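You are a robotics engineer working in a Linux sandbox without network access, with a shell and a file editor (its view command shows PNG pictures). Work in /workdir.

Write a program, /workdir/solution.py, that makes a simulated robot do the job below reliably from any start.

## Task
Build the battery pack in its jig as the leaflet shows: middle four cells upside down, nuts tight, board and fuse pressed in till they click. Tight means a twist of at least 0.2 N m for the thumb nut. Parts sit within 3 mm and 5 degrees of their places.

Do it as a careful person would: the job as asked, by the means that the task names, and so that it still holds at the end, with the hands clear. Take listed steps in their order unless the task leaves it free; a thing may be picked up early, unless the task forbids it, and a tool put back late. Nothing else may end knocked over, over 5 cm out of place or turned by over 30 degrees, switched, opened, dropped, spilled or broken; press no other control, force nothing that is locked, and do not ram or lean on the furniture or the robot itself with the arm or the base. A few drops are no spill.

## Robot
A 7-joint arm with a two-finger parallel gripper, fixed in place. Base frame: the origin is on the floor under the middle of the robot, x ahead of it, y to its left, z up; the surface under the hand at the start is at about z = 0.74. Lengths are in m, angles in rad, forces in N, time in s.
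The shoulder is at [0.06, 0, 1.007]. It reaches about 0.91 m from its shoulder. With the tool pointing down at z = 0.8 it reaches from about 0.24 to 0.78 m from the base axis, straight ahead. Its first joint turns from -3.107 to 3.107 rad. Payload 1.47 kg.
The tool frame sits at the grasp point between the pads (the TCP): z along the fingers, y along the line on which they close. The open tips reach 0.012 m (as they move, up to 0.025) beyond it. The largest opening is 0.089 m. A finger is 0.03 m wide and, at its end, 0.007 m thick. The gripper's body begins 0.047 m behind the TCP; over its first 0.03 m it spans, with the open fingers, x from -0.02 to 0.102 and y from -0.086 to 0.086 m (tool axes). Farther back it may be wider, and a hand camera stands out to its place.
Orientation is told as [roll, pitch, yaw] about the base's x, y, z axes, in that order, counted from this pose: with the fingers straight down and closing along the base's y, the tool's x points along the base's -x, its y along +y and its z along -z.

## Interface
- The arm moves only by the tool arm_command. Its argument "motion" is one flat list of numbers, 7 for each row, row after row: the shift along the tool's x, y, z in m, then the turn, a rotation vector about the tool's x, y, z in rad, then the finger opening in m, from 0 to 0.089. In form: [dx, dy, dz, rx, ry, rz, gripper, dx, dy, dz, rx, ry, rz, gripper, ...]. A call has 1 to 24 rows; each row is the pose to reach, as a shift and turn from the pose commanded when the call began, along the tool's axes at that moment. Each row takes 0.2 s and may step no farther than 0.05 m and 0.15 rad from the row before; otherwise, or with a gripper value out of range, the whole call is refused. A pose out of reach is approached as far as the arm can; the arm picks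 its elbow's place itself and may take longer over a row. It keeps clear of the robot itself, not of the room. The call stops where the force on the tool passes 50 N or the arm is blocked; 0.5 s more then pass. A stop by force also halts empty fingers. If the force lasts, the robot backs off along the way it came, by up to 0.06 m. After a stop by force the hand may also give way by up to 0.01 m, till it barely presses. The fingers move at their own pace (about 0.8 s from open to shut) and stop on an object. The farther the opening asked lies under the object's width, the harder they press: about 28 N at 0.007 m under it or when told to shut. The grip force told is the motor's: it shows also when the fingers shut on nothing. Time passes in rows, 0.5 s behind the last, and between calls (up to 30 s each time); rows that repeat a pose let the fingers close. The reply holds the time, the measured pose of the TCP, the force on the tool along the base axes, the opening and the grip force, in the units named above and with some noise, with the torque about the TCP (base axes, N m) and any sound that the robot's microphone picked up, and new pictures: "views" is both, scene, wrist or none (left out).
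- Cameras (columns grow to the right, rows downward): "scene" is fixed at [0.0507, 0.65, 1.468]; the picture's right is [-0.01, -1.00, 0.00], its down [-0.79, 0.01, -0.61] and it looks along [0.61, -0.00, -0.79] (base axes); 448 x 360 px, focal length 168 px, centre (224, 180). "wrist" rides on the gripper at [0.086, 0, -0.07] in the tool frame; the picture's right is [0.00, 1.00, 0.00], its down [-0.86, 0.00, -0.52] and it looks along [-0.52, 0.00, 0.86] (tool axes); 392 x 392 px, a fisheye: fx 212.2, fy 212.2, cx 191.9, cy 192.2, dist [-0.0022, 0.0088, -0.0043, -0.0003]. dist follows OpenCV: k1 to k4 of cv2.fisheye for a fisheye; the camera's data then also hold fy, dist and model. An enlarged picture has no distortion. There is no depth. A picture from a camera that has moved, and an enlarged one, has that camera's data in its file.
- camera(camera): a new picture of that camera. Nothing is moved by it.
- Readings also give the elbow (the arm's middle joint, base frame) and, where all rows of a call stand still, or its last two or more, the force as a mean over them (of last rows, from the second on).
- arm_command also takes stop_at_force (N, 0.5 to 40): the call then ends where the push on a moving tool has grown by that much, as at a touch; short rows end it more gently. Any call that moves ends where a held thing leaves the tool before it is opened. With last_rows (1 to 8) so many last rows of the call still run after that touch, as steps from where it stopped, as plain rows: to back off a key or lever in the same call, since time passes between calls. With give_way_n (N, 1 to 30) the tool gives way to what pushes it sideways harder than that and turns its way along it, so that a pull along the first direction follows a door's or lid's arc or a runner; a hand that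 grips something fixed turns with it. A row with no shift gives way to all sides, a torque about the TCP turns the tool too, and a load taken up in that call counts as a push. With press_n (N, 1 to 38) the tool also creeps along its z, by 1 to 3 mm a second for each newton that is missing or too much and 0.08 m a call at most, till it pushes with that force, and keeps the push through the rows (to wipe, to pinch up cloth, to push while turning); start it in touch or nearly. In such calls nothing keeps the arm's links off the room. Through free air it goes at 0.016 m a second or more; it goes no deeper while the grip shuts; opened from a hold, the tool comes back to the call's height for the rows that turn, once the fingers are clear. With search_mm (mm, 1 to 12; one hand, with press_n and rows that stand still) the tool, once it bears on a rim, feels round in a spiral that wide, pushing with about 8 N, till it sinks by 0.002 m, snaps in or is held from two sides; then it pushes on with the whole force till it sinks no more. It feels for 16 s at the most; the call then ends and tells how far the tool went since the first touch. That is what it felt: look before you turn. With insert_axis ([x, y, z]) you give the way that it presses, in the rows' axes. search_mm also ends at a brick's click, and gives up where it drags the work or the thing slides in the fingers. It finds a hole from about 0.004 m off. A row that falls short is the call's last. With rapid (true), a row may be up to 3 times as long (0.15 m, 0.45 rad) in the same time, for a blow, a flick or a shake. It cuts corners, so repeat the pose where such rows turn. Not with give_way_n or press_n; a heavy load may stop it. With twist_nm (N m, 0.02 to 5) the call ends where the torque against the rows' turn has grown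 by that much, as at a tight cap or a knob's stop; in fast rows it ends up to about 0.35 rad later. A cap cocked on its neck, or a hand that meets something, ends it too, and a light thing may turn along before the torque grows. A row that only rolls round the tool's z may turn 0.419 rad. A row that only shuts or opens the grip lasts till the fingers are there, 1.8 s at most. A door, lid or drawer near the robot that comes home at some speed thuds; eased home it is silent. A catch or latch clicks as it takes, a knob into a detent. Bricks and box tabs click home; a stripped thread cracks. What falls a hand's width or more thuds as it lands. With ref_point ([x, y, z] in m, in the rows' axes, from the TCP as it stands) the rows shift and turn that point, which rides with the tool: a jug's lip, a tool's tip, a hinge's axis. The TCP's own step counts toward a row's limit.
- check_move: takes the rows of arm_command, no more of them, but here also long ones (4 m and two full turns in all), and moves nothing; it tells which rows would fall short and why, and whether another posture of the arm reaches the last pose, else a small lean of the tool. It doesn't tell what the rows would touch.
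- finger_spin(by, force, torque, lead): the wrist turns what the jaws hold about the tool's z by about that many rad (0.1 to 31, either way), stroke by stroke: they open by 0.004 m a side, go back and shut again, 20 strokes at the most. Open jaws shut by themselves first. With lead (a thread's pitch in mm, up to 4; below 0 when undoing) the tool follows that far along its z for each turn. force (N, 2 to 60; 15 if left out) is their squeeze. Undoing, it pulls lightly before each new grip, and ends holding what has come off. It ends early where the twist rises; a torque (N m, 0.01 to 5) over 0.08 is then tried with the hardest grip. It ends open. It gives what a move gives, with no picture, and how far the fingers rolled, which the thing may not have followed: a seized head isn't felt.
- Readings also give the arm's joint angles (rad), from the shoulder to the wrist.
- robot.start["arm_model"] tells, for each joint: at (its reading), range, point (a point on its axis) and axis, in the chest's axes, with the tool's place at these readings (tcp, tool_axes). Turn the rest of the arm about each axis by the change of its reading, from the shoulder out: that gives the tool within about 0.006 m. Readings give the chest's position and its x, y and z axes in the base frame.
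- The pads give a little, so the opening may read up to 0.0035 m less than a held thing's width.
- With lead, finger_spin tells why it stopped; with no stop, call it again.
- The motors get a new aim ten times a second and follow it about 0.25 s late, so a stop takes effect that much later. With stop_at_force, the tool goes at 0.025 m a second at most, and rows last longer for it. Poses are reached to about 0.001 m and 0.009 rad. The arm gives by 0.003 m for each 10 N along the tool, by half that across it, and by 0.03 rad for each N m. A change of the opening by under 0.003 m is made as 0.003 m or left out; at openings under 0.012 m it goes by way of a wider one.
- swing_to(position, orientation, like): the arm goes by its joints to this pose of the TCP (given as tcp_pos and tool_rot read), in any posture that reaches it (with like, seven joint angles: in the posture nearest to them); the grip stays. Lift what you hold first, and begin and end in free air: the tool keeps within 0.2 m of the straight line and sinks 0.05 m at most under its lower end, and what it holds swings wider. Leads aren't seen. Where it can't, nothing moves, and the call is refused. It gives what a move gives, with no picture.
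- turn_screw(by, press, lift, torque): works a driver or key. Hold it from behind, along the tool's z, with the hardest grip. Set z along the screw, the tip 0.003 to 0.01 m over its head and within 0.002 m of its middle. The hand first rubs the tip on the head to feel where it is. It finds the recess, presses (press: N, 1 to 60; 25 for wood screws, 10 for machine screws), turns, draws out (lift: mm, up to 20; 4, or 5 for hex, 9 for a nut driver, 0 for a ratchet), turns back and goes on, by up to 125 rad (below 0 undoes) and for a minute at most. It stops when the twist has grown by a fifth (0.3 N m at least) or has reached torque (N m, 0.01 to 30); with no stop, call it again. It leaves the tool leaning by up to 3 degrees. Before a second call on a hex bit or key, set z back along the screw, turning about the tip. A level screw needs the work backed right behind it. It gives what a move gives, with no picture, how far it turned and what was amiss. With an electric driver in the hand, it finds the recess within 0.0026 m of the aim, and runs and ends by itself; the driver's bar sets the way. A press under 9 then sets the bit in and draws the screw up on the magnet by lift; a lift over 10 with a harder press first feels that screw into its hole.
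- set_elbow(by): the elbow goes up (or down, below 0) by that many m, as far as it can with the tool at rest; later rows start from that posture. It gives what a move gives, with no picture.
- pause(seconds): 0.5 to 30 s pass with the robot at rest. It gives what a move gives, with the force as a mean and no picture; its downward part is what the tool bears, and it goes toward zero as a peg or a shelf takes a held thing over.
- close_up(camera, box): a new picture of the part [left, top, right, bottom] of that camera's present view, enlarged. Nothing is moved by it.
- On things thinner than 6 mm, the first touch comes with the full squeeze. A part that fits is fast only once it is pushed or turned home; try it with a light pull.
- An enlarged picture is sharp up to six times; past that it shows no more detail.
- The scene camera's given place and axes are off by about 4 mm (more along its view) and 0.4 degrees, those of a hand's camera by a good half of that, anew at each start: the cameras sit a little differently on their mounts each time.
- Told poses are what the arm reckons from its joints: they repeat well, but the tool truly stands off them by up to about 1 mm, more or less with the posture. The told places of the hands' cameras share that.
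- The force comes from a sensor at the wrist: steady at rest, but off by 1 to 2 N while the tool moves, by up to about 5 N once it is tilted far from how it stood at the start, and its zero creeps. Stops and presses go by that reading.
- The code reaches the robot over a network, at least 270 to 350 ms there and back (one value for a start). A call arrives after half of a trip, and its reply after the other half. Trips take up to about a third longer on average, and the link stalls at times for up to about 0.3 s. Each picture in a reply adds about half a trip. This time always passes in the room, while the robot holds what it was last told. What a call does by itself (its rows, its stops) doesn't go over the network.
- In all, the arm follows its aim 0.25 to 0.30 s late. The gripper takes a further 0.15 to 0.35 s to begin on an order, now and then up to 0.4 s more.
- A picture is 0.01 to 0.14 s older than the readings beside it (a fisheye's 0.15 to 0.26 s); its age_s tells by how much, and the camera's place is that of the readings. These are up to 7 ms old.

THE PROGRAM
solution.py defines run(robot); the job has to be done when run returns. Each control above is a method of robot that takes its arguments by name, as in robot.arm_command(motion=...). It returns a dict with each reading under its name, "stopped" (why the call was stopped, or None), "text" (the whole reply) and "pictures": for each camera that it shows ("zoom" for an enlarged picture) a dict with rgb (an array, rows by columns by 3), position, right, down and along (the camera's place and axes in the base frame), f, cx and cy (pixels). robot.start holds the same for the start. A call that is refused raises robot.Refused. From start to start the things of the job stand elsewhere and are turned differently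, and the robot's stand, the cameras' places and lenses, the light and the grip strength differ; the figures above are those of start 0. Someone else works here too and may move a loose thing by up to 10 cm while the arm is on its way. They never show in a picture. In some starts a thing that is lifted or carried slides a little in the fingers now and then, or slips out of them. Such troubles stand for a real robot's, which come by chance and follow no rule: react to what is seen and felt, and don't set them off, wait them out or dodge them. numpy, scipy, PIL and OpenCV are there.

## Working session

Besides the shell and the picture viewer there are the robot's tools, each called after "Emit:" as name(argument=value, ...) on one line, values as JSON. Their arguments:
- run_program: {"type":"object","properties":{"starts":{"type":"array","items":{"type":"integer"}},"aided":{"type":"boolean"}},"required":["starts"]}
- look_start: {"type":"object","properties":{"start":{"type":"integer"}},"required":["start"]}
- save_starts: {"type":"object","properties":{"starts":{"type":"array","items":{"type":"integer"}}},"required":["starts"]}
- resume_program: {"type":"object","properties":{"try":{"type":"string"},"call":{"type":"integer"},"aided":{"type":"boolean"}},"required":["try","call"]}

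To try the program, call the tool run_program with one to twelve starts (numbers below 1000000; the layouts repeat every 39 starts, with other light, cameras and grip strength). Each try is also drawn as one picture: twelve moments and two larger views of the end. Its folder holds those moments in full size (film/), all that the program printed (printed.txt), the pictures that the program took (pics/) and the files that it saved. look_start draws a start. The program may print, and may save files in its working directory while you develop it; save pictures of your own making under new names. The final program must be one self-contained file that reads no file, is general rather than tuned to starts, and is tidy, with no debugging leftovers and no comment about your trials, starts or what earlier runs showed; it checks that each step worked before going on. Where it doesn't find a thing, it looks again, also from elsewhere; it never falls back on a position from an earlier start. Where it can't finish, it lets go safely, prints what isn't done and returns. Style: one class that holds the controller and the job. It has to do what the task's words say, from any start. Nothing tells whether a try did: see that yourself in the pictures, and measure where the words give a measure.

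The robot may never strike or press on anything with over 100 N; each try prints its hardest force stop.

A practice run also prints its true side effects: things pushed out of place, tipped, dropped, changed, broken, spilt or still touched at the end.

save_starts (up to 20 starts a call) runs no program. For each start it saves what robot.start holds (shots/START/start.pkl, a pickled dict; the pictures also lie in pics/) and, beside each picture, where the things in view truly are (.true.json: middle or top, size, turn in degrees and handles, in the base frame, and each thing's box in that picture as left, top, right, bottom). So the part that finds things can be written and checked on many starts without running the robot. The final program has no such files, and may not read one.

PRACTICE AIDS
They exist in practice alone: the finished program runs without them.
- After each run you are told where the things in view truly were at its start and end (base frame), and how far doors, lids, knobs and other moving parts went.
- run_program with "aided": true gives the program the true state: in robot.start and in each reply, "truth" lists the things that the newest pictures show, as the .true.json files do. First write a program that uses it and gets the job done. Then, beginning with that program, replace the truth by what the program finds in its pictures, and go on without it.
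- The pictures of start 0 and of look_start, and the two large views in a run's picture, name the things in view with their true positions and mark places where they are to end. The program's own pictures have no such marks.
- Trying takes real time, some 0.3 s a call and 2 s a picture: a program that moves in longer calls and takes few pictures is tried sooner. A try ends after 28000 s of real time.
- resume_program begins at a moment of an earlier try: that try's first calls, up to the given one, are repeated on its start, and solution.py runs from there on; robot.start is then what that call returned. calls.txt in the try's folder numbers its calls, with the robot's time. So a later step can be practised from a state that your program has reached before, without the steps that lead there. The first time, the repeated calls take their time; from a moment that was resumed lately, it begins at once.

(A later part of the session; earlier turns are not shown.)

Emit:
run_program(starts=[117,118,119])

```text
start 117: the program ran to its end; ended at 1332 s after 585 calls; force stops 0; side effects: none; picture: runs/035_start117/film.png
truly, at the start (base frame, m): round cell middle [0.093, 0.596, 0.779], turned -106.0 degrees; round cell middle [0.127, 0.572, 0.779], turned -59.0 degrees; round cell middle [0.162, 0.547, 0.779], turned -12.0 degrees; round cell middle [0.196, 0.522, 0.779], turned -105.0 degrees; round cell middle [0.118, 0.63, 0.779], turned -58.0 degrees; round cell middle [0.152, 0.606, 0.779], turned -11.0 degrees; round cell middle [0.186, 0.581, 0.779], turned -104.0 degrees; round cell middle [0.22, 0.556, 0.779], turned -57.0 degrees; round cell middle [0.143, 0.664, 0.779], turned -10.0 degrees; round cell middle [0.177, 0.64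, 0.779], turned -103.0 degrees; round cell middle [0.211, 0.615, 0.779], turned -56.0 degrees; round cell middle [0.245, 0.59, 0.779], turned -9.0 degrees; upper cell holder middle [0.539, 0.018, 0.747], turned 132.0 degrees; long copper strip middle [0.378, 0.516, 0.75], turned 134.0 degrees; short copper strip middle [0.393, 0.2, 0.75], turned -179.0 degrees; clamp lid middle [0.566, 0.155, 0.76], turned -38.0 degrees
truly, at the end (base frame, m): upper cell holder middle [0.396, 0.382, 0.819], turned -45.0 degrees; long copper strip middle [0.378, 0.401, 0.834], turned -45.0 degrees; short copper strip middle [0.431, 0.346, 0.834], turned -45.0 degrees; clamp lid middle [0.397, 0.382, 0.829], turned -45.0 degrees; thumb nut middle [0.328, 0.449, 0.839], turned -107.0 degrees; thumb nut middle [0.464, 0.314, 0.839], turned -170.0 degrees; fused circuit board middle [0.405, 0.373, 0.841], turned -45.0 degrees; flat fuse middle [0.417, 0.362, 0.849], turned -45.0 degrees; lower cell holder middle [0.396, 0.382, 0.794], turned -45.0 degrees; leaflet middle [0.583, 0.577, 0.873], turned -49.0 degrees; lid rest middle [0.59, 0.137, 0.749], turned -38.0 degrees; twelve-well cell stand middle [0.169, 0.593, 0.751], turned -36.0 degrees
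upper cell holder: the fingers met something on their way down to the upper cell holder
The pack is built.

start 118: the program ran to its end; ended at 1619 s after 749 calls; force stops 0; side effects: none; picture: runs/035_start118/film.png
truly, at the start (base frame, m): round cell middle [0.14, 0.494, 0.779], turned -114.0 degrees; round cell middle [0.17, 0.465, 0.779], turned -67.0 degrees; round cell middle [0.201, 0.436, 0.779], turned -20.0 degrees; round cell middle [0.231, 0.407, 0.779], turned -113.0 degrees; round cell middle [0.189, 0.66, 0.775], turned 169.0 degrees; round cell middle [0.199, 0.495, 0.779], turned -19.0 degrees; round cell middle [0.23, 0.466, 0.779], turned -112.0 degrees; round cell middle [0.26, 0.437, 0.779], turned -65.0 degrees; round cell middle [0.29, 0.604, 0.775], turned 8.0 degrees; round cell middle [0.228, 0.525, 0.779], turned -111.0 degrees; round cell middle [0.259, 0.496, 0.779], turned -64.0 degrees; round cell middle [0.289, 0.467, 0.779], turned -17.0 degrees; upper cell holder middle [0.525, 0.014, 0.747], turned -48.0 degrees; long copper strip middle [0.403, 0.248, 0.75], turned 110.0 degrees; short copper strip middle [0.489, 0.408, 0.75], turned -78.0 degrees; clamp lid middle [0.588, 0.163, 0.76], turned -44.0 degrees
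truly, at the end (base frame, m): upper cell holder middle [0.432, 0.347, 0.819], turned -45.0 degrees; long copper strip middle [0.413, 0.365, 0.834], turned 135.0 degrees; short copper strip middle [0.467, 0.312, 0.834], turned 135.0 degrees; clamp lid middle [0.432, 0.347, 0.829], turned -45.0 degrees; thumb nut middle [0.5, 0.279, 0.839], turned -102.0 degrees; thumb nut middle [0.364, 0.415, 0.839], turned 15.0 degrees; fused circuit board middle [0.441, 0.338, 0.841], turned -45.0 degrees; flat fuse middle [0.453, 0.327, 0.849], turned -45.0 degrees; lower cell holder middle [0.432, 0.347, 0.794], turned -45.0 degrees; leaflet middle [0.711, 0.438, 0.873], turned -53.0 degrees; lid rest middle [0.61, 0.143, 0.749], turned -44.0 degrees; twelve-well cell stand middle [0.215, 0.48, 0.751], turned -44.0 degrees
cell 6: the lying cell doesn't go in
short strip: the short copper strip slipped out of the fingers
The pack is built.

start 119: the program ran to its end; ended at 478 s after 257 calls; force stops 0; side effects: none; picture: runs/035_start119/film.png
truly, at the start (base frame, m): round cell middle [0.099, 0.587, 0.779], turned -116.0 degrees; round cell middle [0.128, 0.557, 0.779], turned -69.0 degrees; round cell middle [0.157, 0.526, 0.779], turned -22.0 degrees; round cell middle [0.186, 0.496, 0.779], turned -115.0 degrees; round cell middle [0.13, 0.616, 0.779], turned -68.0 degrees; round cell middle [0.159, 0.586, 0.779], turned -21.0 degrees; round cell middle [0.188, 0.555, 0.779], turned -114.0 degrees; round cell middle [0.217, 0.525, 0.779], turned -67.0 degrees; round cell middle [0.219, 0.734, 0.775], turned -152.0 degrees; round cell middle [0.189, 0.615, 0.779], turned -113.0 degrees; round cell middle [0.218, 0.584, 0.779],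 turned -66.0 degrees; round cell middle [0.247, 0.554, 0.779], turned -19.0 degrees; upper cell holder middle [0.482, 0.062, 0.747], turned -30.0 degrees; long copper strip middle [0.256, 0.298, 0.75], turned 121.0 degrees; short copper strip middle [0.395, 0.484, 0.75], turned 51.0 degrees; clamp lid middle [0.53, 0.177, 0.76], turned -45.0 degrees
truly, at the end (base frame, m): round cell middle [0.099, 0.587, 0.779], turned -116.0 degrees; round cell middle [0.128, 0.557, 0.779], turned -69.0 degrees; round cell middle [0.157, 0.526, 0.779], turned -23.0 degrees; round cell middle [0.326, 0.436, 0.789], turned -86.0 degrees; round cell middle [0.13, 0.616, 0.779], turned -68.0 degrees; round cell middle [0.159, 0.586, 0.779], turned -21.0 degrees; round cell middle [0.188, 0.555, 0.779], turned -114.0 degrees; round cell middle [0.344, 0.453, 0.789], turned -83.0 degrees; round cell middle [0.326, 0.471, 0.789], turned -153.0 degrees; round cell middle [0.189, 0.615, 0.779], turned -113.0 degrees; round cell middle [0.561, 0.361, 0.775], turned -167.0 degrees; round cell middle [0.308, 0.453, 0.789], turned -35.0 degrees; upper cell holder middle [0.482, 0.062, 0.747], turned -30.0 degrees; long copper strip middle [0.256, 0.298, 0.75], turned 121.0 degrees; short copper strip middle [0.36, 0.22, 0.75], turned 60.0 degrees; clamp lid middle [0.53, 0.177, 0.76], turned -45.0 degrees
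cell 5: there is no free spot for the lying cell
cell 5: there is no free spot for the lying cell
cell 5: there is no free spot for the lying cell
cell 5: there is no free spot for the lying cell
cell 5: there is no free spot for the lying cell
cell 5: there is no free spot for the lying cell
cell 5: there is no free spot for the lying cell
Not done: cell 5, cell 6, cell 7, cell 8, cell 9, cell 10, cell 11, cell 12, upper cell holder, long strip, short strip, lid, first nut, second nut, tightening the first nut again, circuit board, fuse
```

View /workdir/runs/035_start119/film.png

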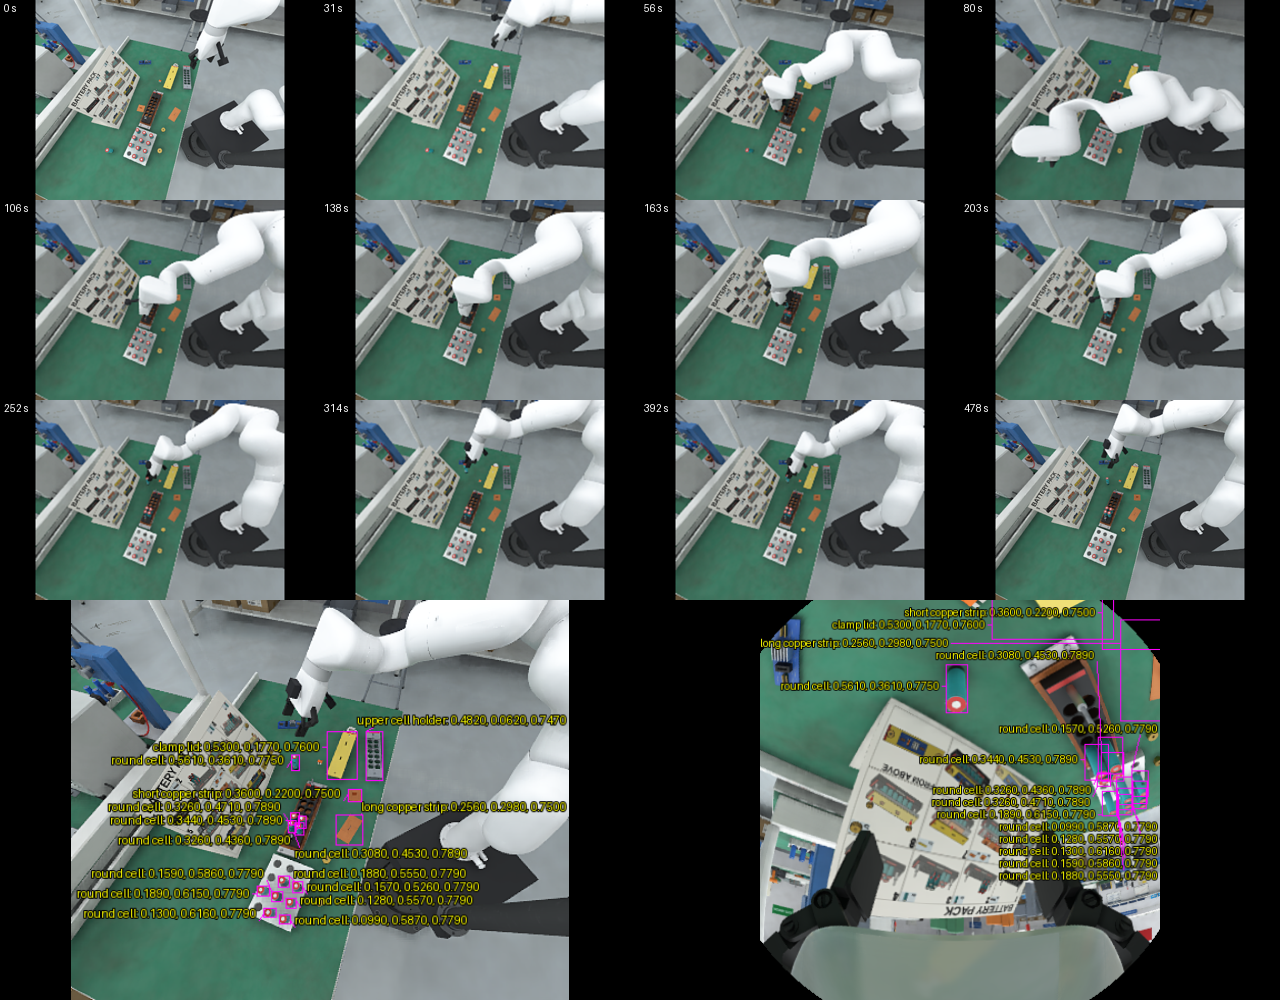

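```bash
cd /workdir && ls runs/035_start119 runs/035_start119/pics | head -30; cut -c1-200 runs/035_start119/calls.txt | sed -n 60,260p
```

```text
runs/035_start119:
calls.txt
film
film.png
pics
printed.txt
solution.py

runs/035_start119/pics:
000_scene.json
000_scene.png
000_wrist.json
000_wrist.png
002_wrist.json
002_wrist.png
005_zoom.json
005_zoom.png
007_zoom.json
007_zoom.png
010_zoom.json
010_zoom.png
012_zoom.json
012_zoom.png
015_zoom.json
015_zoom.png
017_zoom.json
017_zoom.png
020_wrist.json
020_wrist.png
022_wrist.json
60 111.5 s arm_command
61 111.9 s close_up
62 113.9 s arm_command
63 114.3 s camera
64 115.4 s close_up
65 117.6 s arm_command
66 120.4 s arm_command
67 122.1 s arm_command
68 123.8 s arm_command
69 125.5 s arm_command
70 128.1 s swing_to
71 130.2 s arm_command
72 130.5 s close_up
73 132.8 s arm_command
74 138.4 s arm_command
75 139.7 s arm_command
76 141.2 s arm_command
77 142.5 s arm_command
78 143.9 s arm_command
79 144.2 s close_up
80 146.2 s arm_command
81 146.6 s camera
82 147.7 s close_up
83 149.8 s arm_command
84 152.6 s arm_command
85 154.3 s arm_command
86 156.0 s arm_command
87 157.7 s arm_command
88 160.2 s swing_to
89 162.3 s arm_command
90 162.7 s close_up
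91 164.9 s arm_command
92 170.2 s arm_command
93 171.7 s arm_command
94 173.0 s arm_command
95 174.7 s arm_command
96 175.1 s close_up
97 177.6 s swing_to
98 179.4 s arm_command
99 179.8 s camera
100 180.9 s close_up
101 183.0 s arm_command
102 185.9 s arm_command
103 187.6 s arm_command
104 189.2 s arm_command
105 190.8 s arm_command
106 193.5 s swing_to
107 194.8 s arm_command
108 195.1 s close_up
109 197.4 s arm_command
110 202.7 s arm_command
111 204.2 s arm_command
112 205.5 s arm_command
113 207.2 s arm_command
114 207.6 s close_up
115 210.3 s swing_to
116 211.5 s arm_command
117 211.9 s camera
118 212.9 s close_up
119 215.1 s arm_command
120 218.2 s arm_command
121 219.8 s arm_command
122 221.5 s arm_command
123 223.2 s arm_command
124 227.0 s swing_to
125 228.8 s swing_to
126 231.2 s arm_command
127 231.5 s camera
128 232.5 s close_up
129 239.1 s arm_command
130 239.5 s close_up
131 242.4 s swing_to
132 243.9 s arm_command
133 244.2 s camera
134 245.3 s close_up
135 246.7 s arm_command
136 251.1 s arm_command
137 252.5 s arm_command
138 253.8 s arm_command
139 255.2 s arm_command
140 257.1 s arm_command
141 257.4 s camera
142 259.8 s arm_command
143 260.1 s camera
144 261.3 s close_up
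145 263.5 s arm_command
146 266.6 s arm_command
147 268.1 s arm_command
148 269.8 s arm_command
149 271.5 s arm_command
150 277.6 s close_up
151 279.3 s arm_command
152 279.7 s camera
153 280.7 s close_up
154 282.7 s arm_command
155 287.2 s arm_command
156 289.4 s arm_command
157 290.7 s arm_command
158 292.2 s arm_command
159 294.1 s arm_command
160 294.5 s camera
161 296.5 s arm_command
162 297.0 s camera
163 298.0 s close_up
164 300.1 s arm_command
165 303.0 s arm_command
166 304.6 s arm_command
167 306.3 s arm_command
168 308.1 s arm_command
169 314.4 s close_up
170 316.1 s arm_command
171 316.5 s camera
172 317.7 s close_up
173 319.2 s arm_command
174 323.4 s arm_command
175 324.9 s arm_command
176 326.2 s arm_command
177 327.7 s arm_command
178 329.8 s arm_command
179 330.2 s camera
180 333.0 s arm_command
181 333.4 s camera
182 334.6 s close_up
183 336.9 s arm_command
184 340.7 s arm_command
185 342.5 s arm_command
186 344.1 s arm_command
187 345.8 s arm_command
188 351.9 s close_up
189 353.6 s arm_command
190 354.0 s camera
191 355.1 s close_up
192 356.4 s arm_command
193 360.8 s arm_command
194 362.3 s arm_command
195 363.5 s arm_command
196 365.0 s arm_command
197 367.3 s arm_command
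198 367.7 s camera
199 369.9 s arm_command
200 370.3 s camera
201 371.5 s close_up
202 373.6 s arm_command
203 376.5 s arm_command
204 378.2 s arm_command
205 379.9 s arm_command
206 381.6 s arm_command
207 387.4 s close_up
208 389.0 s arm_command
209 389.4 s camera
210 390.5 s close_up
211 392.0 s arm_command
212 396.4 s arm_command
213 397.9 s arm_command
214 399.2 s arm_command
215 400.7 s arm_command
216 402.4 s arm_command
217 402.7 s camera
218 405.0 s arm_command
219 405.3 s camera
220 406.5 s close_up
221 408.7 s arm_command
222 411.8 s arm_command
223 413.3 s arm_command
224 414.9 s arm_command
225 416.6 s arm_command
226 422.8 s close_up
227 424.6 s arm_command
228 424.9 s camera
229 426.1 s close_up
230 427.6 s arm_command
231 431.9 s arm_command
232 433.4 s arm_command
233 434.7 s arm_command
234 436.2 s arm_command
235 438.0 s arm_command
236 438.6 s camera
237 440.6 s arm_command
238 441.0 s camera
239 442.2 s close_up
240 444.4 s arm_command
241 447.2 s arm_command
242 448.9 s arm_command
243 450.6 s arm_command
244 452.3 s arm_command
245 453.3 s arm_command
246 459.5 s close_up
247 461.4 s arm_command
248 461.8 s camera
249 462.9 s close_up
250 464.1 s arm_command
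251 468.6 s arm_command
252 470.1 s arm_command
253 471.4 s arm_command
254 472.9 s arm_command
255 474.7 s arm_command
256 475.1 s camera
257 477.6 s arm_command
```

```bash
cd /workdir && cat src/4_arm.py src/5_see.py
```

```text
# ---------------------------------------------------------------- the job

CRUISE = TABLE + 0.135
HOVER = 0.06
ATTEMPTS = 7
SPARE = 0.013
RAKE = 0.012
MAP_STEP, MAP_REACH = 0.004, 1.1
FIXED = (LEAFLET, JIG, TRAY, REST)
CARRIERS = (LID, UPPER, BOARD)
ON_SURFACE = [0.01, 0.01, 0.0002, 0.002, 0.002, 0.2]
ANYHOW = [0.005, 0.005, 0.005, 0.1, 0.1, 0.2]
LEANING = [0.003, 0.003, 0.0004, 0.04, 0.04, 0.01]
IN_PLACE = [0.001, 0.001, 0.0004, 0.005, 0.005, 0.01]
GIVE = np.array([0.00015, 0.00015, 0.0003])
PROBES = [(0, 0), (1.4, 0), (-1.4, 0), (0, 1.4), (0, -1.4), (2.8, 0), (-2.8, 0), (2, 2), (-2, -2), (2, -2), (-2, 2)]
TIGHT = 0.35
SEEN = 0.25


class PackBuilder:
    """Drives the arm, keeps a map of the things on the table and builds the pack.

    A step that doesn't work out raises RuntimeError and is then tried again.
    """

    def __init__(self, robot):
        self.robot, self.arm = robot, arm_of(robot.start)
        self.things, self.shunned, self.avoided = [], [], []
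        self.jig = self.held = self.grasp = None
        self.clicked, self.idle = False, np.zeros(3)
        self.mat = np.zeros((round(2 * MAP_REACH / MAP_STEP),) * 2, bool)
        self.note(robot.start)
        self.aim, self.opening = self.tool, OPEN
        self.lens = robot.start["pictures"]["wrist"]
        self.mount, self.mount_error = inv(self.tool) @ camera_pose(self.lens), np.eye(4)

    # ------------------------------------------------------------ moving

    def note(self, reply):
        self.tool = pose(*reply["tcp_pos"])
        self.tool[:3, :3] = Rotation.from_euler("xyz", reply["tool_rot"]).as_matrix() @ FINGERS_DOWN
        self.joints, self.gap = np.array(reply["joint angles"]), reply["finger_gap"]
        self.force = np.array(reply["contact_force"])
        self.clicked |= any(sound in str(reply.get("heard")) for sound in ("snap", "click"))
        if self.held:
            self.held.pose = self.tool @ inv(self.grasp.tool)
        return reply

    def call(self, control, **arguments):
        """Runs one of the robot's controls that move, and notes its readings."""
        try:
            return self.note(getattr(self.robot, control)(**arguments))
        except self.robot.Refused as refusal:
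            raise RuntimeError(f"{control} was refused: {refusal}") from None

    def follow(self, way, **options):
        """Goes through these poses, a row for each. Gives the reply; "stopped" tells of a stop."""
        for first in range(0, len(way), 24):
            rows = [[*untwist(inv(self.aim) @ T), self.opening] for T in way[first:first + 24]]
            reply = self.call("arm_command", motion=np.ravel(rows).tolist(), **options)
            self.aim = way[first + len(rows) - 1]
            if reply["stopped"] or norm(self.aim[:3, 3] - self.tool[:3, 3]) > 0.002:
                self.aim = self.tool
            if reply["stopped"]:
                break
        if self.held and (self.is_empty(self.grasp) or "left the tool" in (reply["stopped"] or "")):
            self.forget(self.held)
            name, self.held = self.held.part.name, None
            raise RuntimeError(f"the {name} slipped out of the fingers")
        return reply

    def is_empty(self, grasp):
        """Whether the fingers have closed farther than they can with this grasp."""
        return self.gap < max(grasp.width - 0.0045, grasp.width / 4)

    def line(self, start, goal, pace):
        step = untwist(inv(start) @ goal)
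        count = int(np.ceil(max(norm(step[:3]) / pace, norm(step[3:]) / 0.12, 0.5)))
        return [start @ twist(step * k / count) for k in range(1, count + 1)]

    def move(self, goal, pace=0.03):
        """Goes straight to a pose through free air."""
        for _ in range(2):
            stopped = self.follow(self.line(self.aim, goal, pace))["stopped"]
            if stopped or norm(goal[:3, 3] - self.tool[:3, 3]) < 0.002:
                break
        if stopped or norm(goal[:3, 3] - self.tool[:3, 3]) > 0.005:
            self.shunned.append(goal)
            raise RuntimeError(f"the arm didn't get where it should: {stopped}")

    def feel(self, goal, force=6, pace=0.003):
        """Goes straight down to a pose, or till it touches something. Gives how far it stayed short."""
        self.idle = self.force
        self.follow(self.line(self.aim, goal, pace), stop_at_force=force)
        return self.tool[2, 3] - goal[2, 3]

    def push(self, force, way=0.01, over=None):
        """Presses down with this force, or till the tool has sunk by way.

        The tool gives way to the sides; only a little, if it is to stay over a pose. A load that is
        far too great is taken off straight back along the arm's strain.
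        """
        floor = self.tool[2, 3] - way
        for _ in range(16):
            excess = self.force - self.idle - [0, 0, force]
            if (abs(excess[2]) < 2.5 and (over is not None or norm(excess[:2]) < 4.5)) or self.tool[2, 3] < floor:
                break
            step = self.tool[:3, :3] @ (GIVE * (excess @ self.tool[:3, :3]))
            if over is not None:
                step[:2] = 0.4 * step[:2] + 0.7 * (over - self.tool)[:2, 3]
            step[2] = np.clip(step[2], -0.003, 0.008)
            if excess[2] > 8:
                strain = (self.tool - self.aim)[:3, 3]
                step = max(step, strain * excess[2] / (force + excess[2]), key=lambda step: step[2])
            aim = pose(*step) @ self.aim
            if not self.follow(self.line(self.aim, aim, 0.015))["stopped"]:
                self.aim = aim

    def settle(self, goal, within=0.00035):
        """Comes down to a pose anew till it is met closely, as the arm leaves out very small steps.

        With a load, it is the load's origin that has to meet its place.
        """
        aim, spot, self.idle = goal, inv(self.grasp.tool)[:3, 3] if self.held else np.zeros(3), self.force
        for attempt in range(8):
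            error = apply(goal - self.tool, spot)[:2]
            there = abs(goal[2, 3] - self.tool[2, 3]) < MM and angle_between(goal, self.tool) < 0.007
            if there and norm(error) < within * (1 + attempt / 8):
                return
            aim = pose(*error * (0, 0.8, 0.4)[min(attempt, 2)]) @ aim
            aside = pose(0.002, -0.002, 0.006) @ aim @ pose(yaw=0.02 * (-1) ** attempt)
            self.follow([aside, aside, raised(aim, 0.005), raised(aim, 0.003), raised(aim, 0.0015), aim])
            if self.force[2] > self.idle[2] + 5:
                self.aim = aim
                self.move(raised(aim, 0.01))
                raise RuntimeError("the hand met something where there should be room")

    def grip(self, opening):
        self.opening = float(np.clip(opening, 0, OPEN))
        self.follow([self.aim])

    def aloft(self, tool):
        """A pose over this one at which the hand and its load clear all but the leaflet, as far as it is in reach."""
        lift = max(0.0, CRUISE - self.body(tool)[:, 2].min())
        inward = self.arm.points[0, :2] - tool[:2, 3]
        for share, way in product((1, 0.6, 0.3), (0, 0.01, -0.01, 0.02, -0.02, 0.04, -0.04, 0.07, -0.07)):
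            over = pose(*inward / norm(inward) * way * share, lift * share) @ tool
            if posture(self.arm, over) is not None:
                return over
        return tool

    def swing(self, goal, splits=3):
        """Goes to a pose by the joints, by way of further poses if need be. Tells whether it found a way."""
        joints = posture(self.arm, goal)
        if joints is None:
            return False
        way = [forward(self.arm, angles)[0] for angles in np.linspace(self.joints, joints, 17)]
        if self.is_clear(way[1:-1], 0.015):
            angles = Rotation.from_matrix(goal[:3, :3] @ FINGERS_DOWN).as_euler("xyz")
            try:
                reply = self.call("swing_to", position=goal[:3, 3].tolist(), orientation=angles.tolist(),
                                  like=joints.tolist())
            except RuntimeError:
                pass
            else:
                self.aim = self.tool if reply["stopped"] else goal
                if reply["stopped"]:
                    self.follow([self.aim])
                    raise RuntimeError(f"a swing was stopped: {reply['stopped']}")
                return True
        middle, shoulder = way[8].copy(), self.arm.points[0, :2]
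        out = (way[0][:2, 3] + goal[:2, 3]) / 2 - shoulder
        middle[:2, 3] = shoulder + out * np.clip(norm(out), 0.42, 0.52) / norm(out)
        middle[2, 3] = max(way[0][2, 3], goal[2, 3]) + 0.02
        return splits > 0 and self.swing(self.aloft(middle), splits - 1) and self.swing(goal, splits - 1)

    def travel(self, goal):
        """Goes to a pose: straight where it is near and the way is clear, else up, across and down."""
        near = apart(self.aim, goal) < 0.12 and angle_between(self.aim, goal) < 0.3
        if not (near and self.is_clear(self.line(self.aim, goal, 0.01), 0.006)):
            self.rise()
            if not self.swing(self.aloft(goal)):
                self.shunned.append(goal)
                raise RuntimeError("there is no clear way to a pose")
        if norm(untwist(inv(self.aim) @ goal)) > 1e-4:
            self.move(goal)

    def rise(self):
        over = self.aloft(self.aim)
        if over[2, 3] > self.aim[2, 3] + 0.005:
            self.move(over)

    # ------------------------------------------------------------ room for the hand

    def body(self, tool):
        """Points on the hand and on what it holds, with the tool at this pose."""
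        points = list(hand_skin(round(self.gap, 3)))
        if self.held:
            points.append(apply(inv(self.grasp.tool), self.held.part.skin))
        return apply(tool, np.vstack(points))

    def room(self, points, own=None):
        """The least distance, up to 3 cm, of these points from the table and the things on the map."""
        least = min(0.03, points[:, 2].min() - TABLE)
        for thing in self.things:
            if thing is not own and thing is not self.held and thing.part is not TUMBLED:
                ends = apply(thing.pose, thing.part.corners)
                near = points[((points > ends.min(0) - least) & (points < ends.max(0) + least)).all(1)]
                if len(near):
                    near = apply(inv(thing.pose), near)
                    least = min(least, *[distance_to(solid, near).min() for solid in thing.part.solids])
        return least

    def is_clear(self, way, margin):
        return all(self.room(self.body(tool)) > margin for tool in way)

    def has_room(self, tool, width, spare, own=None):
        """Whether the hand, gripping this width and opened by spare, keeps clear of everything."""
        for gap in (width + spare, width):
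            fingers, rest = (apply(tool, points) for points in hand_skin(round(gap, 3)))
            if self.room(fingers + [0, 0, 0.0015], own) < 0.002 or self.room(rest, own) < 0.007:
                return False
        return True

    def reaches(self, tool):
        """Whether the arm gets to this pose and to the one from which it comes down to it."""
        if any(apart(tool, bad) < 0.02 and angle_between(tool, bad) < 0.1 for bad in self.shunned):
            return False
        low = posture(self.arm, tool)
        high = None if low is None else posture(self.arm, raised(tool, HOVER))
        return high is not None and np.abs(high - low).max() < 0.8

    def equals(self, part, T):
        """The poses that a part's symmetry makes the same as T."""
        return [T @ pose(yaw=yaw) for yaw in turns((part.symmetry or 24) if upright(T) else 1)]

    def ways_to_take(self, thing, grasps, shift=np.eye(4)):
        """The poses of a (shifted) thing, grasps and openings with which the hand can take it, best first."""
        for grasp in grasps:
            poses = [T for T in self.equals(thing.part, shift @ thing.pose) if self.reaches(T @ grasp.tool)]
            poses.sort(key=lambda T: angle_between(T @ grasp.tool, self.aim))
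            for spare, T in product((SPARE + 0.005, SPARE, SPARE - 0.006), poses):
                if self.has_room(T @ grasp.tool, grasp.width, spare, thing):
                    yield T, grasp, min(spare, SPARE)

    def free_spots(self, size):
        """Places on the mat, in easy reach, with this much room around them; the roomiest first."""
        free = self.mat.astype(np.uint8)
        for thing in self.things:
            if thing is not self.held:
                corners = (apply(thing.pose, thing.part.corners)[:, 1::-1] + MAP_REACH) / MAP_STEP
                cv2.fillConvexPoly(free, cv2.convexHull(corners.astype(np.int32)), 0)
        for spot in self.avoided:
            cv2.circle(free, [int(v) for v in (spot[::-1] + MAP_REACH) / MAP_STEP], 3, 0, -1)
        room = cv2.distanceTransform(free, cv2.DIST_L2, 5)[::5, ::5] * MAP_STEP
        spots, room = np.argwhere(room > size) * 5 * MAP_STEP - MAP_REACH, room[room > size]
        radius = norm(spots - self.arm.points[0, :2], axis=1)
        cost = 0.05 * norm(spots - self.jig.pose[:2, 3], axis=1) - np.minimum(room, 0.08)
        easy = (radius > 0.33) & (radius < 0.62)
        return spots[easy][cost[easy].argsort()][:60]

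    # ------------------------------------------------------------ looking

    def view_of(self, picture):
        self.tool = camera_pose(picture) @ inv(self.mount)
        if self.held:
            self.held.pose = self.tool @ inv(self.grasp.tool)
        view = make_view(picture, camera_pose(picture) @ self.mount_error)
        view.blockers = [(None, self.tool, hand_solids(self.gap))]
        view.blockers += [(thing, thing.pose, thing.part.solids) for thing in self.things]
        return view

    def close_up(self, points):
        """An enlarged view of the place of these points."""
        pixels = project(make_view(self.lens, self.tool @ self.mount @ self.mount_error), points)
        size = len(self.lens["rgb"])
        half = np.clip(np.ptp(pixels, axis=0).max() / 2 + 10, size / 12, size / 2 - 30)
        middle = np.clip((pixels.min(0) + pixels.max(0)) / 2, half, size - half)
        reply = self.robot.close_up(camera="wrist", box=[int(v) for v in (*middle - half, *middle + half)])
        return self.view_of(reply["pictures"]["zoom"])

    def viewpoint(self, target, heading, tilt, distance):
        """The tool's pose at which the camera looks at a point from this far."""
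        tool = tool_pose(0, 0, 0, heading, tilt)
        return pose(*(target - apply(tool @ self.mount, [0, 0, distance]))) @ tool

    def viewpoints(self, target, distance):
        """The free poses from which the camera looks down at a point, the handiest first."""
        tools = [self.viewpoint(target, heading_of(self.aim) + turn, tilt, distance)
                 for tilt in (15, 0, 30, 45, 60) for turn in sorted(wrap(turns(12)), key=abs)]
        tools = [tool for tool in tools if self.reaches(tool) and self.is_clear([tool], 0.015)]
        if not tools:
            raise RuntimeError("a thing lies where it can't be looked at")
< truncated lines 297-299 >
...red(self, view):
        """The pixels that show the hand, its load or the fisheye's rim."""
        size = len(view.image)
        steps = np.arange(1.5, size, 4)
        pixels, eye = np.stack(np.meshgrid(steps, steps), -1), view.camera[:3, 3]
        far = apply(view.camera, 0.5 * rays(view, pixels))
        mask = norm(pixels - view.centre, axis=-1) > view.f[0]
        for thing, T, solids in view.blockers:
            if thing is None or thing is self.held:
                for solid in solids:
                    mask |= hides(solid, apply(inv(T), eye), apply(inv(T), far))
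        mask = cv2.resize(mask.astype(np.uint8), (size, size), interpolation=cv2.INTER_NEAREST)
        return cv2.dilate(mask, np.ones((7, 7), np.uint8)) > 0

    def look(self, picture=None):
        """Takes a picture and brings the map up to date with it."""
        view = self.view_of(picture or self.robot.camera(camera="wrist")["pictures"]["wrist"])
        view.plan = plan_of(view, self.covered(view))
        seen = np.argwhere(view.plan[::2, ::2] == MAT) * 2 * MM - PLAN_REACH + view.camera[:2, 3]
        self.mat[self.on_map(seen)] = True
        view.blockers = [entry for entry in view.blockers if not entry[0] or not self.is_loose(entry[0])]
        for part in SOUGHT:
            if part is not JIG or not self.jig:
                self.update(view, part)
                view.blockers += [(thing, thing.pose, part.solids) for thing in self.loose(part)]
        return view

    def on_map(self, places):
        return tuple(np.clip((places + MAP_REACH) / MAP_STEP, 0, len(self.mat) - 1).astype(int).T)

    def is_loose(self, thing):
        return not thing.in_pack and thing is not self.held

    def loose(self, part):
        return [thing for thing in self.things if thing.part.name == part.name and self.is_loose(thing)]

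    def add(self, part, T, score=1.0):
        self.things.append(SimpleNamespace(part=part, pose=T, score=score, doubts=0, in_pack=False))
        return self.things[-1]

    def forget(self, thing):
        self.things = [other for other in self.things if other is not thing]

    def update(self, view, part):
        """Moves, adds and drops the map's things of one kind by what a view shows."""
        found = []
        for score, T in candidates(view, part, TABLE + 0.018 * (part is LID), 0.45):
            T = self.grounded(view, part, T)
            anchors = apply(T, part.marks[0][0]) + [0, 0, 0.002]
            if (in_sight(view, anchors) & steep(view, anchors, 1.4)).mean() > 0.6 and not self.clashes(part, T):
                found.append((score, T))
        middle, size = part.corners.mean(0), np.ptp(part.corners, axis=0)[:2].max()
        for thing in self.loose(part):
            away = [norm(apply(T, middle) - apply(thing.pose, middle)) for _, T in found]
            if away and min(away) < max(0.012, 0.15 * size):
                score, T = found.pop(int(np.argmin(away)))
                if score > part.sure and (score > thing.score or min(away) > 0.0035):
                    thing.part, thing.score = part, score
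                    thing.pose = self.refined(view, thing, T)
            elif part not in FIXED and (self.in_plain_sight(view, thing) or self.clashes(part, thing.pose)):
                self.forget(thing)
                self.trace_('gone', thing)  #DBG
        for score, T in found:
            if score > part.sure:
                thing = self.add(part, T, score)
                thing.pose = self.refined(view, thing, T)
                self.trace_('new', thing)  #DBG
        for thing in sorted(self.loose(part), key=lambda thing: -thing.score)[1:] if part in FIXED else ():
            self.forget(thing)
        for lid in self.loose(LID) if part is LID else ():
            rest = (self.loose(REST) or [self.add(REST, lid.pose)])[0]
            rest.pose = lid.pose if apart(rest.pose, lid.pose) < 0.015 else rest.pose

    def clashes(self, part, T):
        """Whether a part at this pose would stand inside a big thing that stays put, or is a piece of another.

        A leaflet that turns its back on the robot is the table's edge.
        """
        if part is LEAFLET:
            return apply(inv(T), self.arm.points[0])[1] > 0
        if part in FIXED or part is LID:
            return False
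        if part is TUMBLED and any(norm(apply(thing.pose, points)[:, :2] - T[:2, 3], axis=1).min() < 0.023
                                   for thing in self.things for points, colours in thing.part.marks[:1]
                                   if colours & (RED | ORANGE) and thing.part is not TUMBLED):
            return True
        points = apply(T, part.skin)
        inside = [distance_to(solid, apply(inv(thing.pose), points)) < 0 for thing in self.things
                  if thing.part in FIXED and (thing.part, part) != (TRAY, CELL) for solid in thing.part.solids]
        return np.any(inside, 0).mean() > 0.15

    def refined(self, view, thing, T):
        return fit([view], thing, T, ON_SURFACE, 0.005)[0] if len(thing.part.skin) > 100 else T

    def in_plain_sight(self, view, thing):
        points = apply(thing.pose, np.vstack([points for points, _ in thing.part.marks]))
        shown = on_plan(view, points[:, 0] + 1j * points[:, 1], points[:, 2]) > 0
        return (in_sight(view, points + [0, 0, 0.002], thing) & steep(view, points, 1.0) & shown).mean() > 0.95

    def grounded(self, view, part, T):
        """A pose on the table, moved along the line of sight onto what the thing lies on."""
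        if part in FIXED or part is LID:
            return T
        eye, seen = view.camera[:3, 3], apply(T, part.marks[0][0]).mean(0)
        for carrier in [thing for kind in CARRIERS + (TRAY, REST) if kind is not part for thing in self.loose(kind)]:
            middle, half, _ = carrier.part.solids[0]
            height = carrier.pose[2, 3] + middle[2] + half[2] - TABLE
            shift = (eye - seen) / (eye - seen)[2] * (0.004 if carrier.part is TRAY and part is CELL else height)
            if (np.abs(apply(inv(carrier.pose), seen + shift) - middle)[:2] < half[:2]).all():
                return pose(*shift) @ T
        return T

    def measure(self, thing):
        """Measures a loose thing in a close-up. Tells whether it is what the map takes it for."""
        part, T = thing.part, thing.pose
        view, guesses = self.close_up(apply(T, part.corners)), [T]
        if part is SHORT_STRIP:
            guesses.append(T @ CROSSWISE)
        if part is LYING_CELL:
            guesses = [max((T, T @ UPSIDE_DOWN), key=lambda T: shows(view, apply(T, BAND), DARK))]
        if part is LID:
            way = view.camera[:3, 3] - T[:3, 3]
            guesses = [pose(*way / way[2] * (TABLE + height - T[2, 3])) @ T for height in (0.018, 0)]
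        if part.name == NUT.name:
            guesses = nut_guesses(view, T)
        T, share = max((best_fit(view, thing, guesses, ON_SURFACE, reach) for reach in (0.003, 0.007)),
                       key=lambda result: result[1])
        if share < 0.7:
            tilted, more = fit([view], thing, T, ANYHOW)
            T, share = (tilted, more) if more > share + 0.15 else (T, share)
        self.debug('measure', view, thing, T, share)  #DBG
        if share > 0.5:
            thing.pose, thing.score = T, 2.0
            if part.name == NUT.name:
                thing.part = min((NUT, NUT_ON_EDGE, NUT_ON_HEAD), key=lambda way: abs(way.rest[2, 2] - T[2, 2]))
        return share > 0.5

    def measure_tumbled(self, fuse):
        """Looks at a fuse from three sides and notes it as tumbled. Gives its body's axes; None if it is none."""
        middle = apply(fuse.pose, fuse.part.corners.mean(0))
        tools, views = self.viewpoints(middle, 0.19), []
        self.opening = OPEN
        for _ in range(3):
            away = [min((apart(tool @ self.mount, view.camera) for view in views), default=0) for tool in tools]
            self.travel(tools[np.argmax(away)])
            views.append(self.close_up(middle + grid((-25, 25), (-25, 25), [0])))
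        T, miss = min((fit_block(views, FUSE_BODY, colours, middle) for colours in (ORANGE, ORANGE | YELLOW)),
                      key=lambda result: result[1])
        print('   tumbled', self.robot.n, T[:3].round(3).tolist(), miss)  #DBG
        if miss > MM:
            fuse.doubts += 1
            return None
        self.things = [thing for thing in self.things if thing.part not in (FUSE, TUMBLED)] + [fuse]
        fuse.part, fuse.pose = TUMBLED, pose(*T[:3, 3])
        return T[:3, :3].T

    def check_hold(self, view=None):
        """Looks at the held thing and corrects where it is taken to sit in the fingers."""
        view = view or self.close_up(apply(self.held.pose, self.held.part.corners))
        pinch = self.tool @ pose(z=tip_of(self.gap) - 0.006)
        slacks = ([0.0005, 0.0003, 0.0005, 0.003, 0.006, 0.004], [0.003, 0.0005, 0.004, 0.03, 0.1, 0.01])
        T, share = fit([view], self.held, self.held.pose, slacks[0], 0.002, pinch)
        best = share + 0.15
        for slide, turn in product((0, 0.005), (0, 8, -8)) if share < 0.65 else ():
            guess = raised(pinch @ pitch(turn) @ inv(pinch) @ self.held.pose, -slide)
            slipped, more = fit([view], self.held, guess, slacks[1], 0.004, pinch)
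            if more > best:
                T, share, best = slipped, more, more
        self.debug('hold', view, self.held, T, share, pinch)  #DBG
        self.held.pose, self.grasp = T, SimpleNamespace(tool=inv(T) @ self.tool, width=self.grasp.width)
        return share > 0.35

    def find_socket(self, seat):
        """Measures the held fuse and its socket in one close-up. Gives the fuse's seat as it shows there."""
        view = self.close_up(np.vstack([apply(self.held.pose, FUSE.corners), apply(seat, SOCKET.corners)]))
        if not self.check_hold(view):
            raise RuntimeError("the fuse doesn't sit in the fingers as it should")
        view.blockers = [entry for entry in view.blockers if not entry[0] or entry[0] is self.held]
        socket, guesses = SimpleNamespace(part=SOCKET, pose=seat), [raised(seat, way * MM) for way in (0, 0.8, -0.8)]
        T, share = best_fit(view, socket, guesses, [0.0008] * 3 + [0.001, 0.001, 0.003], 0.0012)
        self.debug('socket', view, socket, T, share, seat)  #DBG
        return T if share > 0.6 else seat

    def sits(self, thing, target):
        """Measures a thing in the pack in a close-up. Tells whether it is at its place."""
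        view = self.close_up(apply(target, thing.part.corners))
        T, share = fit([view], thing, target, IN_PLACE, 0.002)
        best = max(share + 0.2, 0.6)
        for slack, reach in ((LEANING, 0.004), (ANYHOW, 0.006)):
            if share < 0.55:
                askew, more = fit([view], thing, target, slack, reach)
                T, share = (askew, more) if more > best else (T, share)
        T = T if share >= 0.55 else target
        self.debug('sits', view, thing, T, share)  #DBG
        thing.pose, thing.score, way, turn = T, share, 0.0027, 4.5
        if thing.part in (CELL, LYING_CELL):
            top, way, turn = T if T[2, 2] > 0 else T @ UPSIDE_DOWN, 0.004, 6
            if (shows(view, apply(top, circle(6.8, 70, 16)), RED) > 0.25) != (T[2, 2] > 0):
                return False
        return (share > SEEN and norm(apply(T - target, thing.part.corners.mean(0))) < way
                and angle_between(T, target) < np.radians(turn))

    def sits_as_seen_from_above(self, thing, target):
        self.travel(self.viewpoints(apply(target, thing.part.corners.mean(0)), 0.22)[0])
        return self.sits(thing, target)

    def is_seated(self, thing, target):
        return self.sits(thing, target) or self.sits_as_seen_from_above(thing, target)

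    def survey(self, wide=False):
        """Looks over the table from a fan of places; wide, also from others, near and far."""
        out = self.jig.pose[:2, 3] - self.arm.points[0, :2]
        fan = [(turn, 0.52, 1.02, 20) for turn in (40, 20, 0, -20, -40)]
        if wide:
            fan = [(turn, radius, 0.98, tilt) for radius, tilt, turns_ in (
                (0.56, 20, range(-60, 61, 20)), (0.34, 0, range(70, -71, -28))) for turn in turns_]
        if wrap(self.joints[0] - np.arctan2(out[1], out[0])) < 0:
            fan.reverse()
        for turn, radius, height, tilt in fan:
            self.look_from(np.arctan2(out[1], out[0]) + np.radians(turn), radius, height, tilt)

    def look_from(self, azimuth, radius, height, tilt):
        """Looks outwards and down from a place that is told from the shoulder, if the hand gets there."""
        place = self.arm.points[0, :2] + radius * np.array([np.cos(azimuth), np.sin(azimuth)])
        tool = tool_pose(*place, height, azimuth, tilt)
        if self.reaches(tool) and self.is_clear([tool], 0.025):
            with suppress(RuntimeError):
                self.travel(tool)
            self.look()

    def find_jig(self):
        """Looks for the jig, first where the mat shows, then farther and farther round."""
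        self.look(self.lens)
        shoulder, searched = self.arm.points[0, :2], False
        for turn, radius in zip((0, -20, 20, 0, -15, 15, -45, 45, -80, 80), [0.44] * 3 + [0.55] * 3 + [0.44] * 4):
            known = [thing.pose[:2, 3] for thing in self.loose(JIG)] or np.argwhere(self.mat) * MAP_STEP - MAP_REACH
            out = (np.mean(known, 0) if len(known) else self.tool[:2, 3]) - shoulder
            azimuth = np.arctan2(out[1], out[0]) + np.radians(turn if searched or not self.loose(JIG) else 0)
            searched = bool(self.loose(JIG))
            self.look_from(azimuth, radius, 1.05, 26)
            if self.loose(JIG) and self.loose(LEAFLET):
                return
        if not self.loose(JIG):
            raise RuntimeError("the jig isn't to be seen")

    def calibrate(self):
        """Measures the jig from several sides, and with it how the camera sits on its mount."""
        jig = self.loose(JIG)[0]
        middle, views = apply(jig.pose, [0, 0, 0.03]), []
        out = middle[:2] - self.arm.points[0, :2]
        self.mount_error = np.eye(4)
        for turn, tilt in ((-2.7, 0), (-1.6, 0), (0, 30), (0, -12), (1.6, 0), (2.7, 0)):
            tool = self.viewpoint(middle, np.arctan2(out[1], out[0]) + turn, tilt, 0.25)
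            if self.reaches(tool) and self.is_clear([tool], 0.02):
                self.travel(tool)
                views.append(self.close_up(apply(jig.pose, grid((-112, 112), (-28, 28), [26]))))
        T, error, share = fit_mount(views, jig)
        for view in views[2:3]: self.debug('jig', view, jig, T, share)  #DBG
        if len(views) < 3 or share < 0.6:
            raise RuntimeError("the jig couldn't be measured")
        self.things = [thing for thing in self.things if thing.part in FIXED and thing.part is not REST]
        self.jig, self.mount_error, jig.pose, jig.in_pack = jig, error, T, True
```

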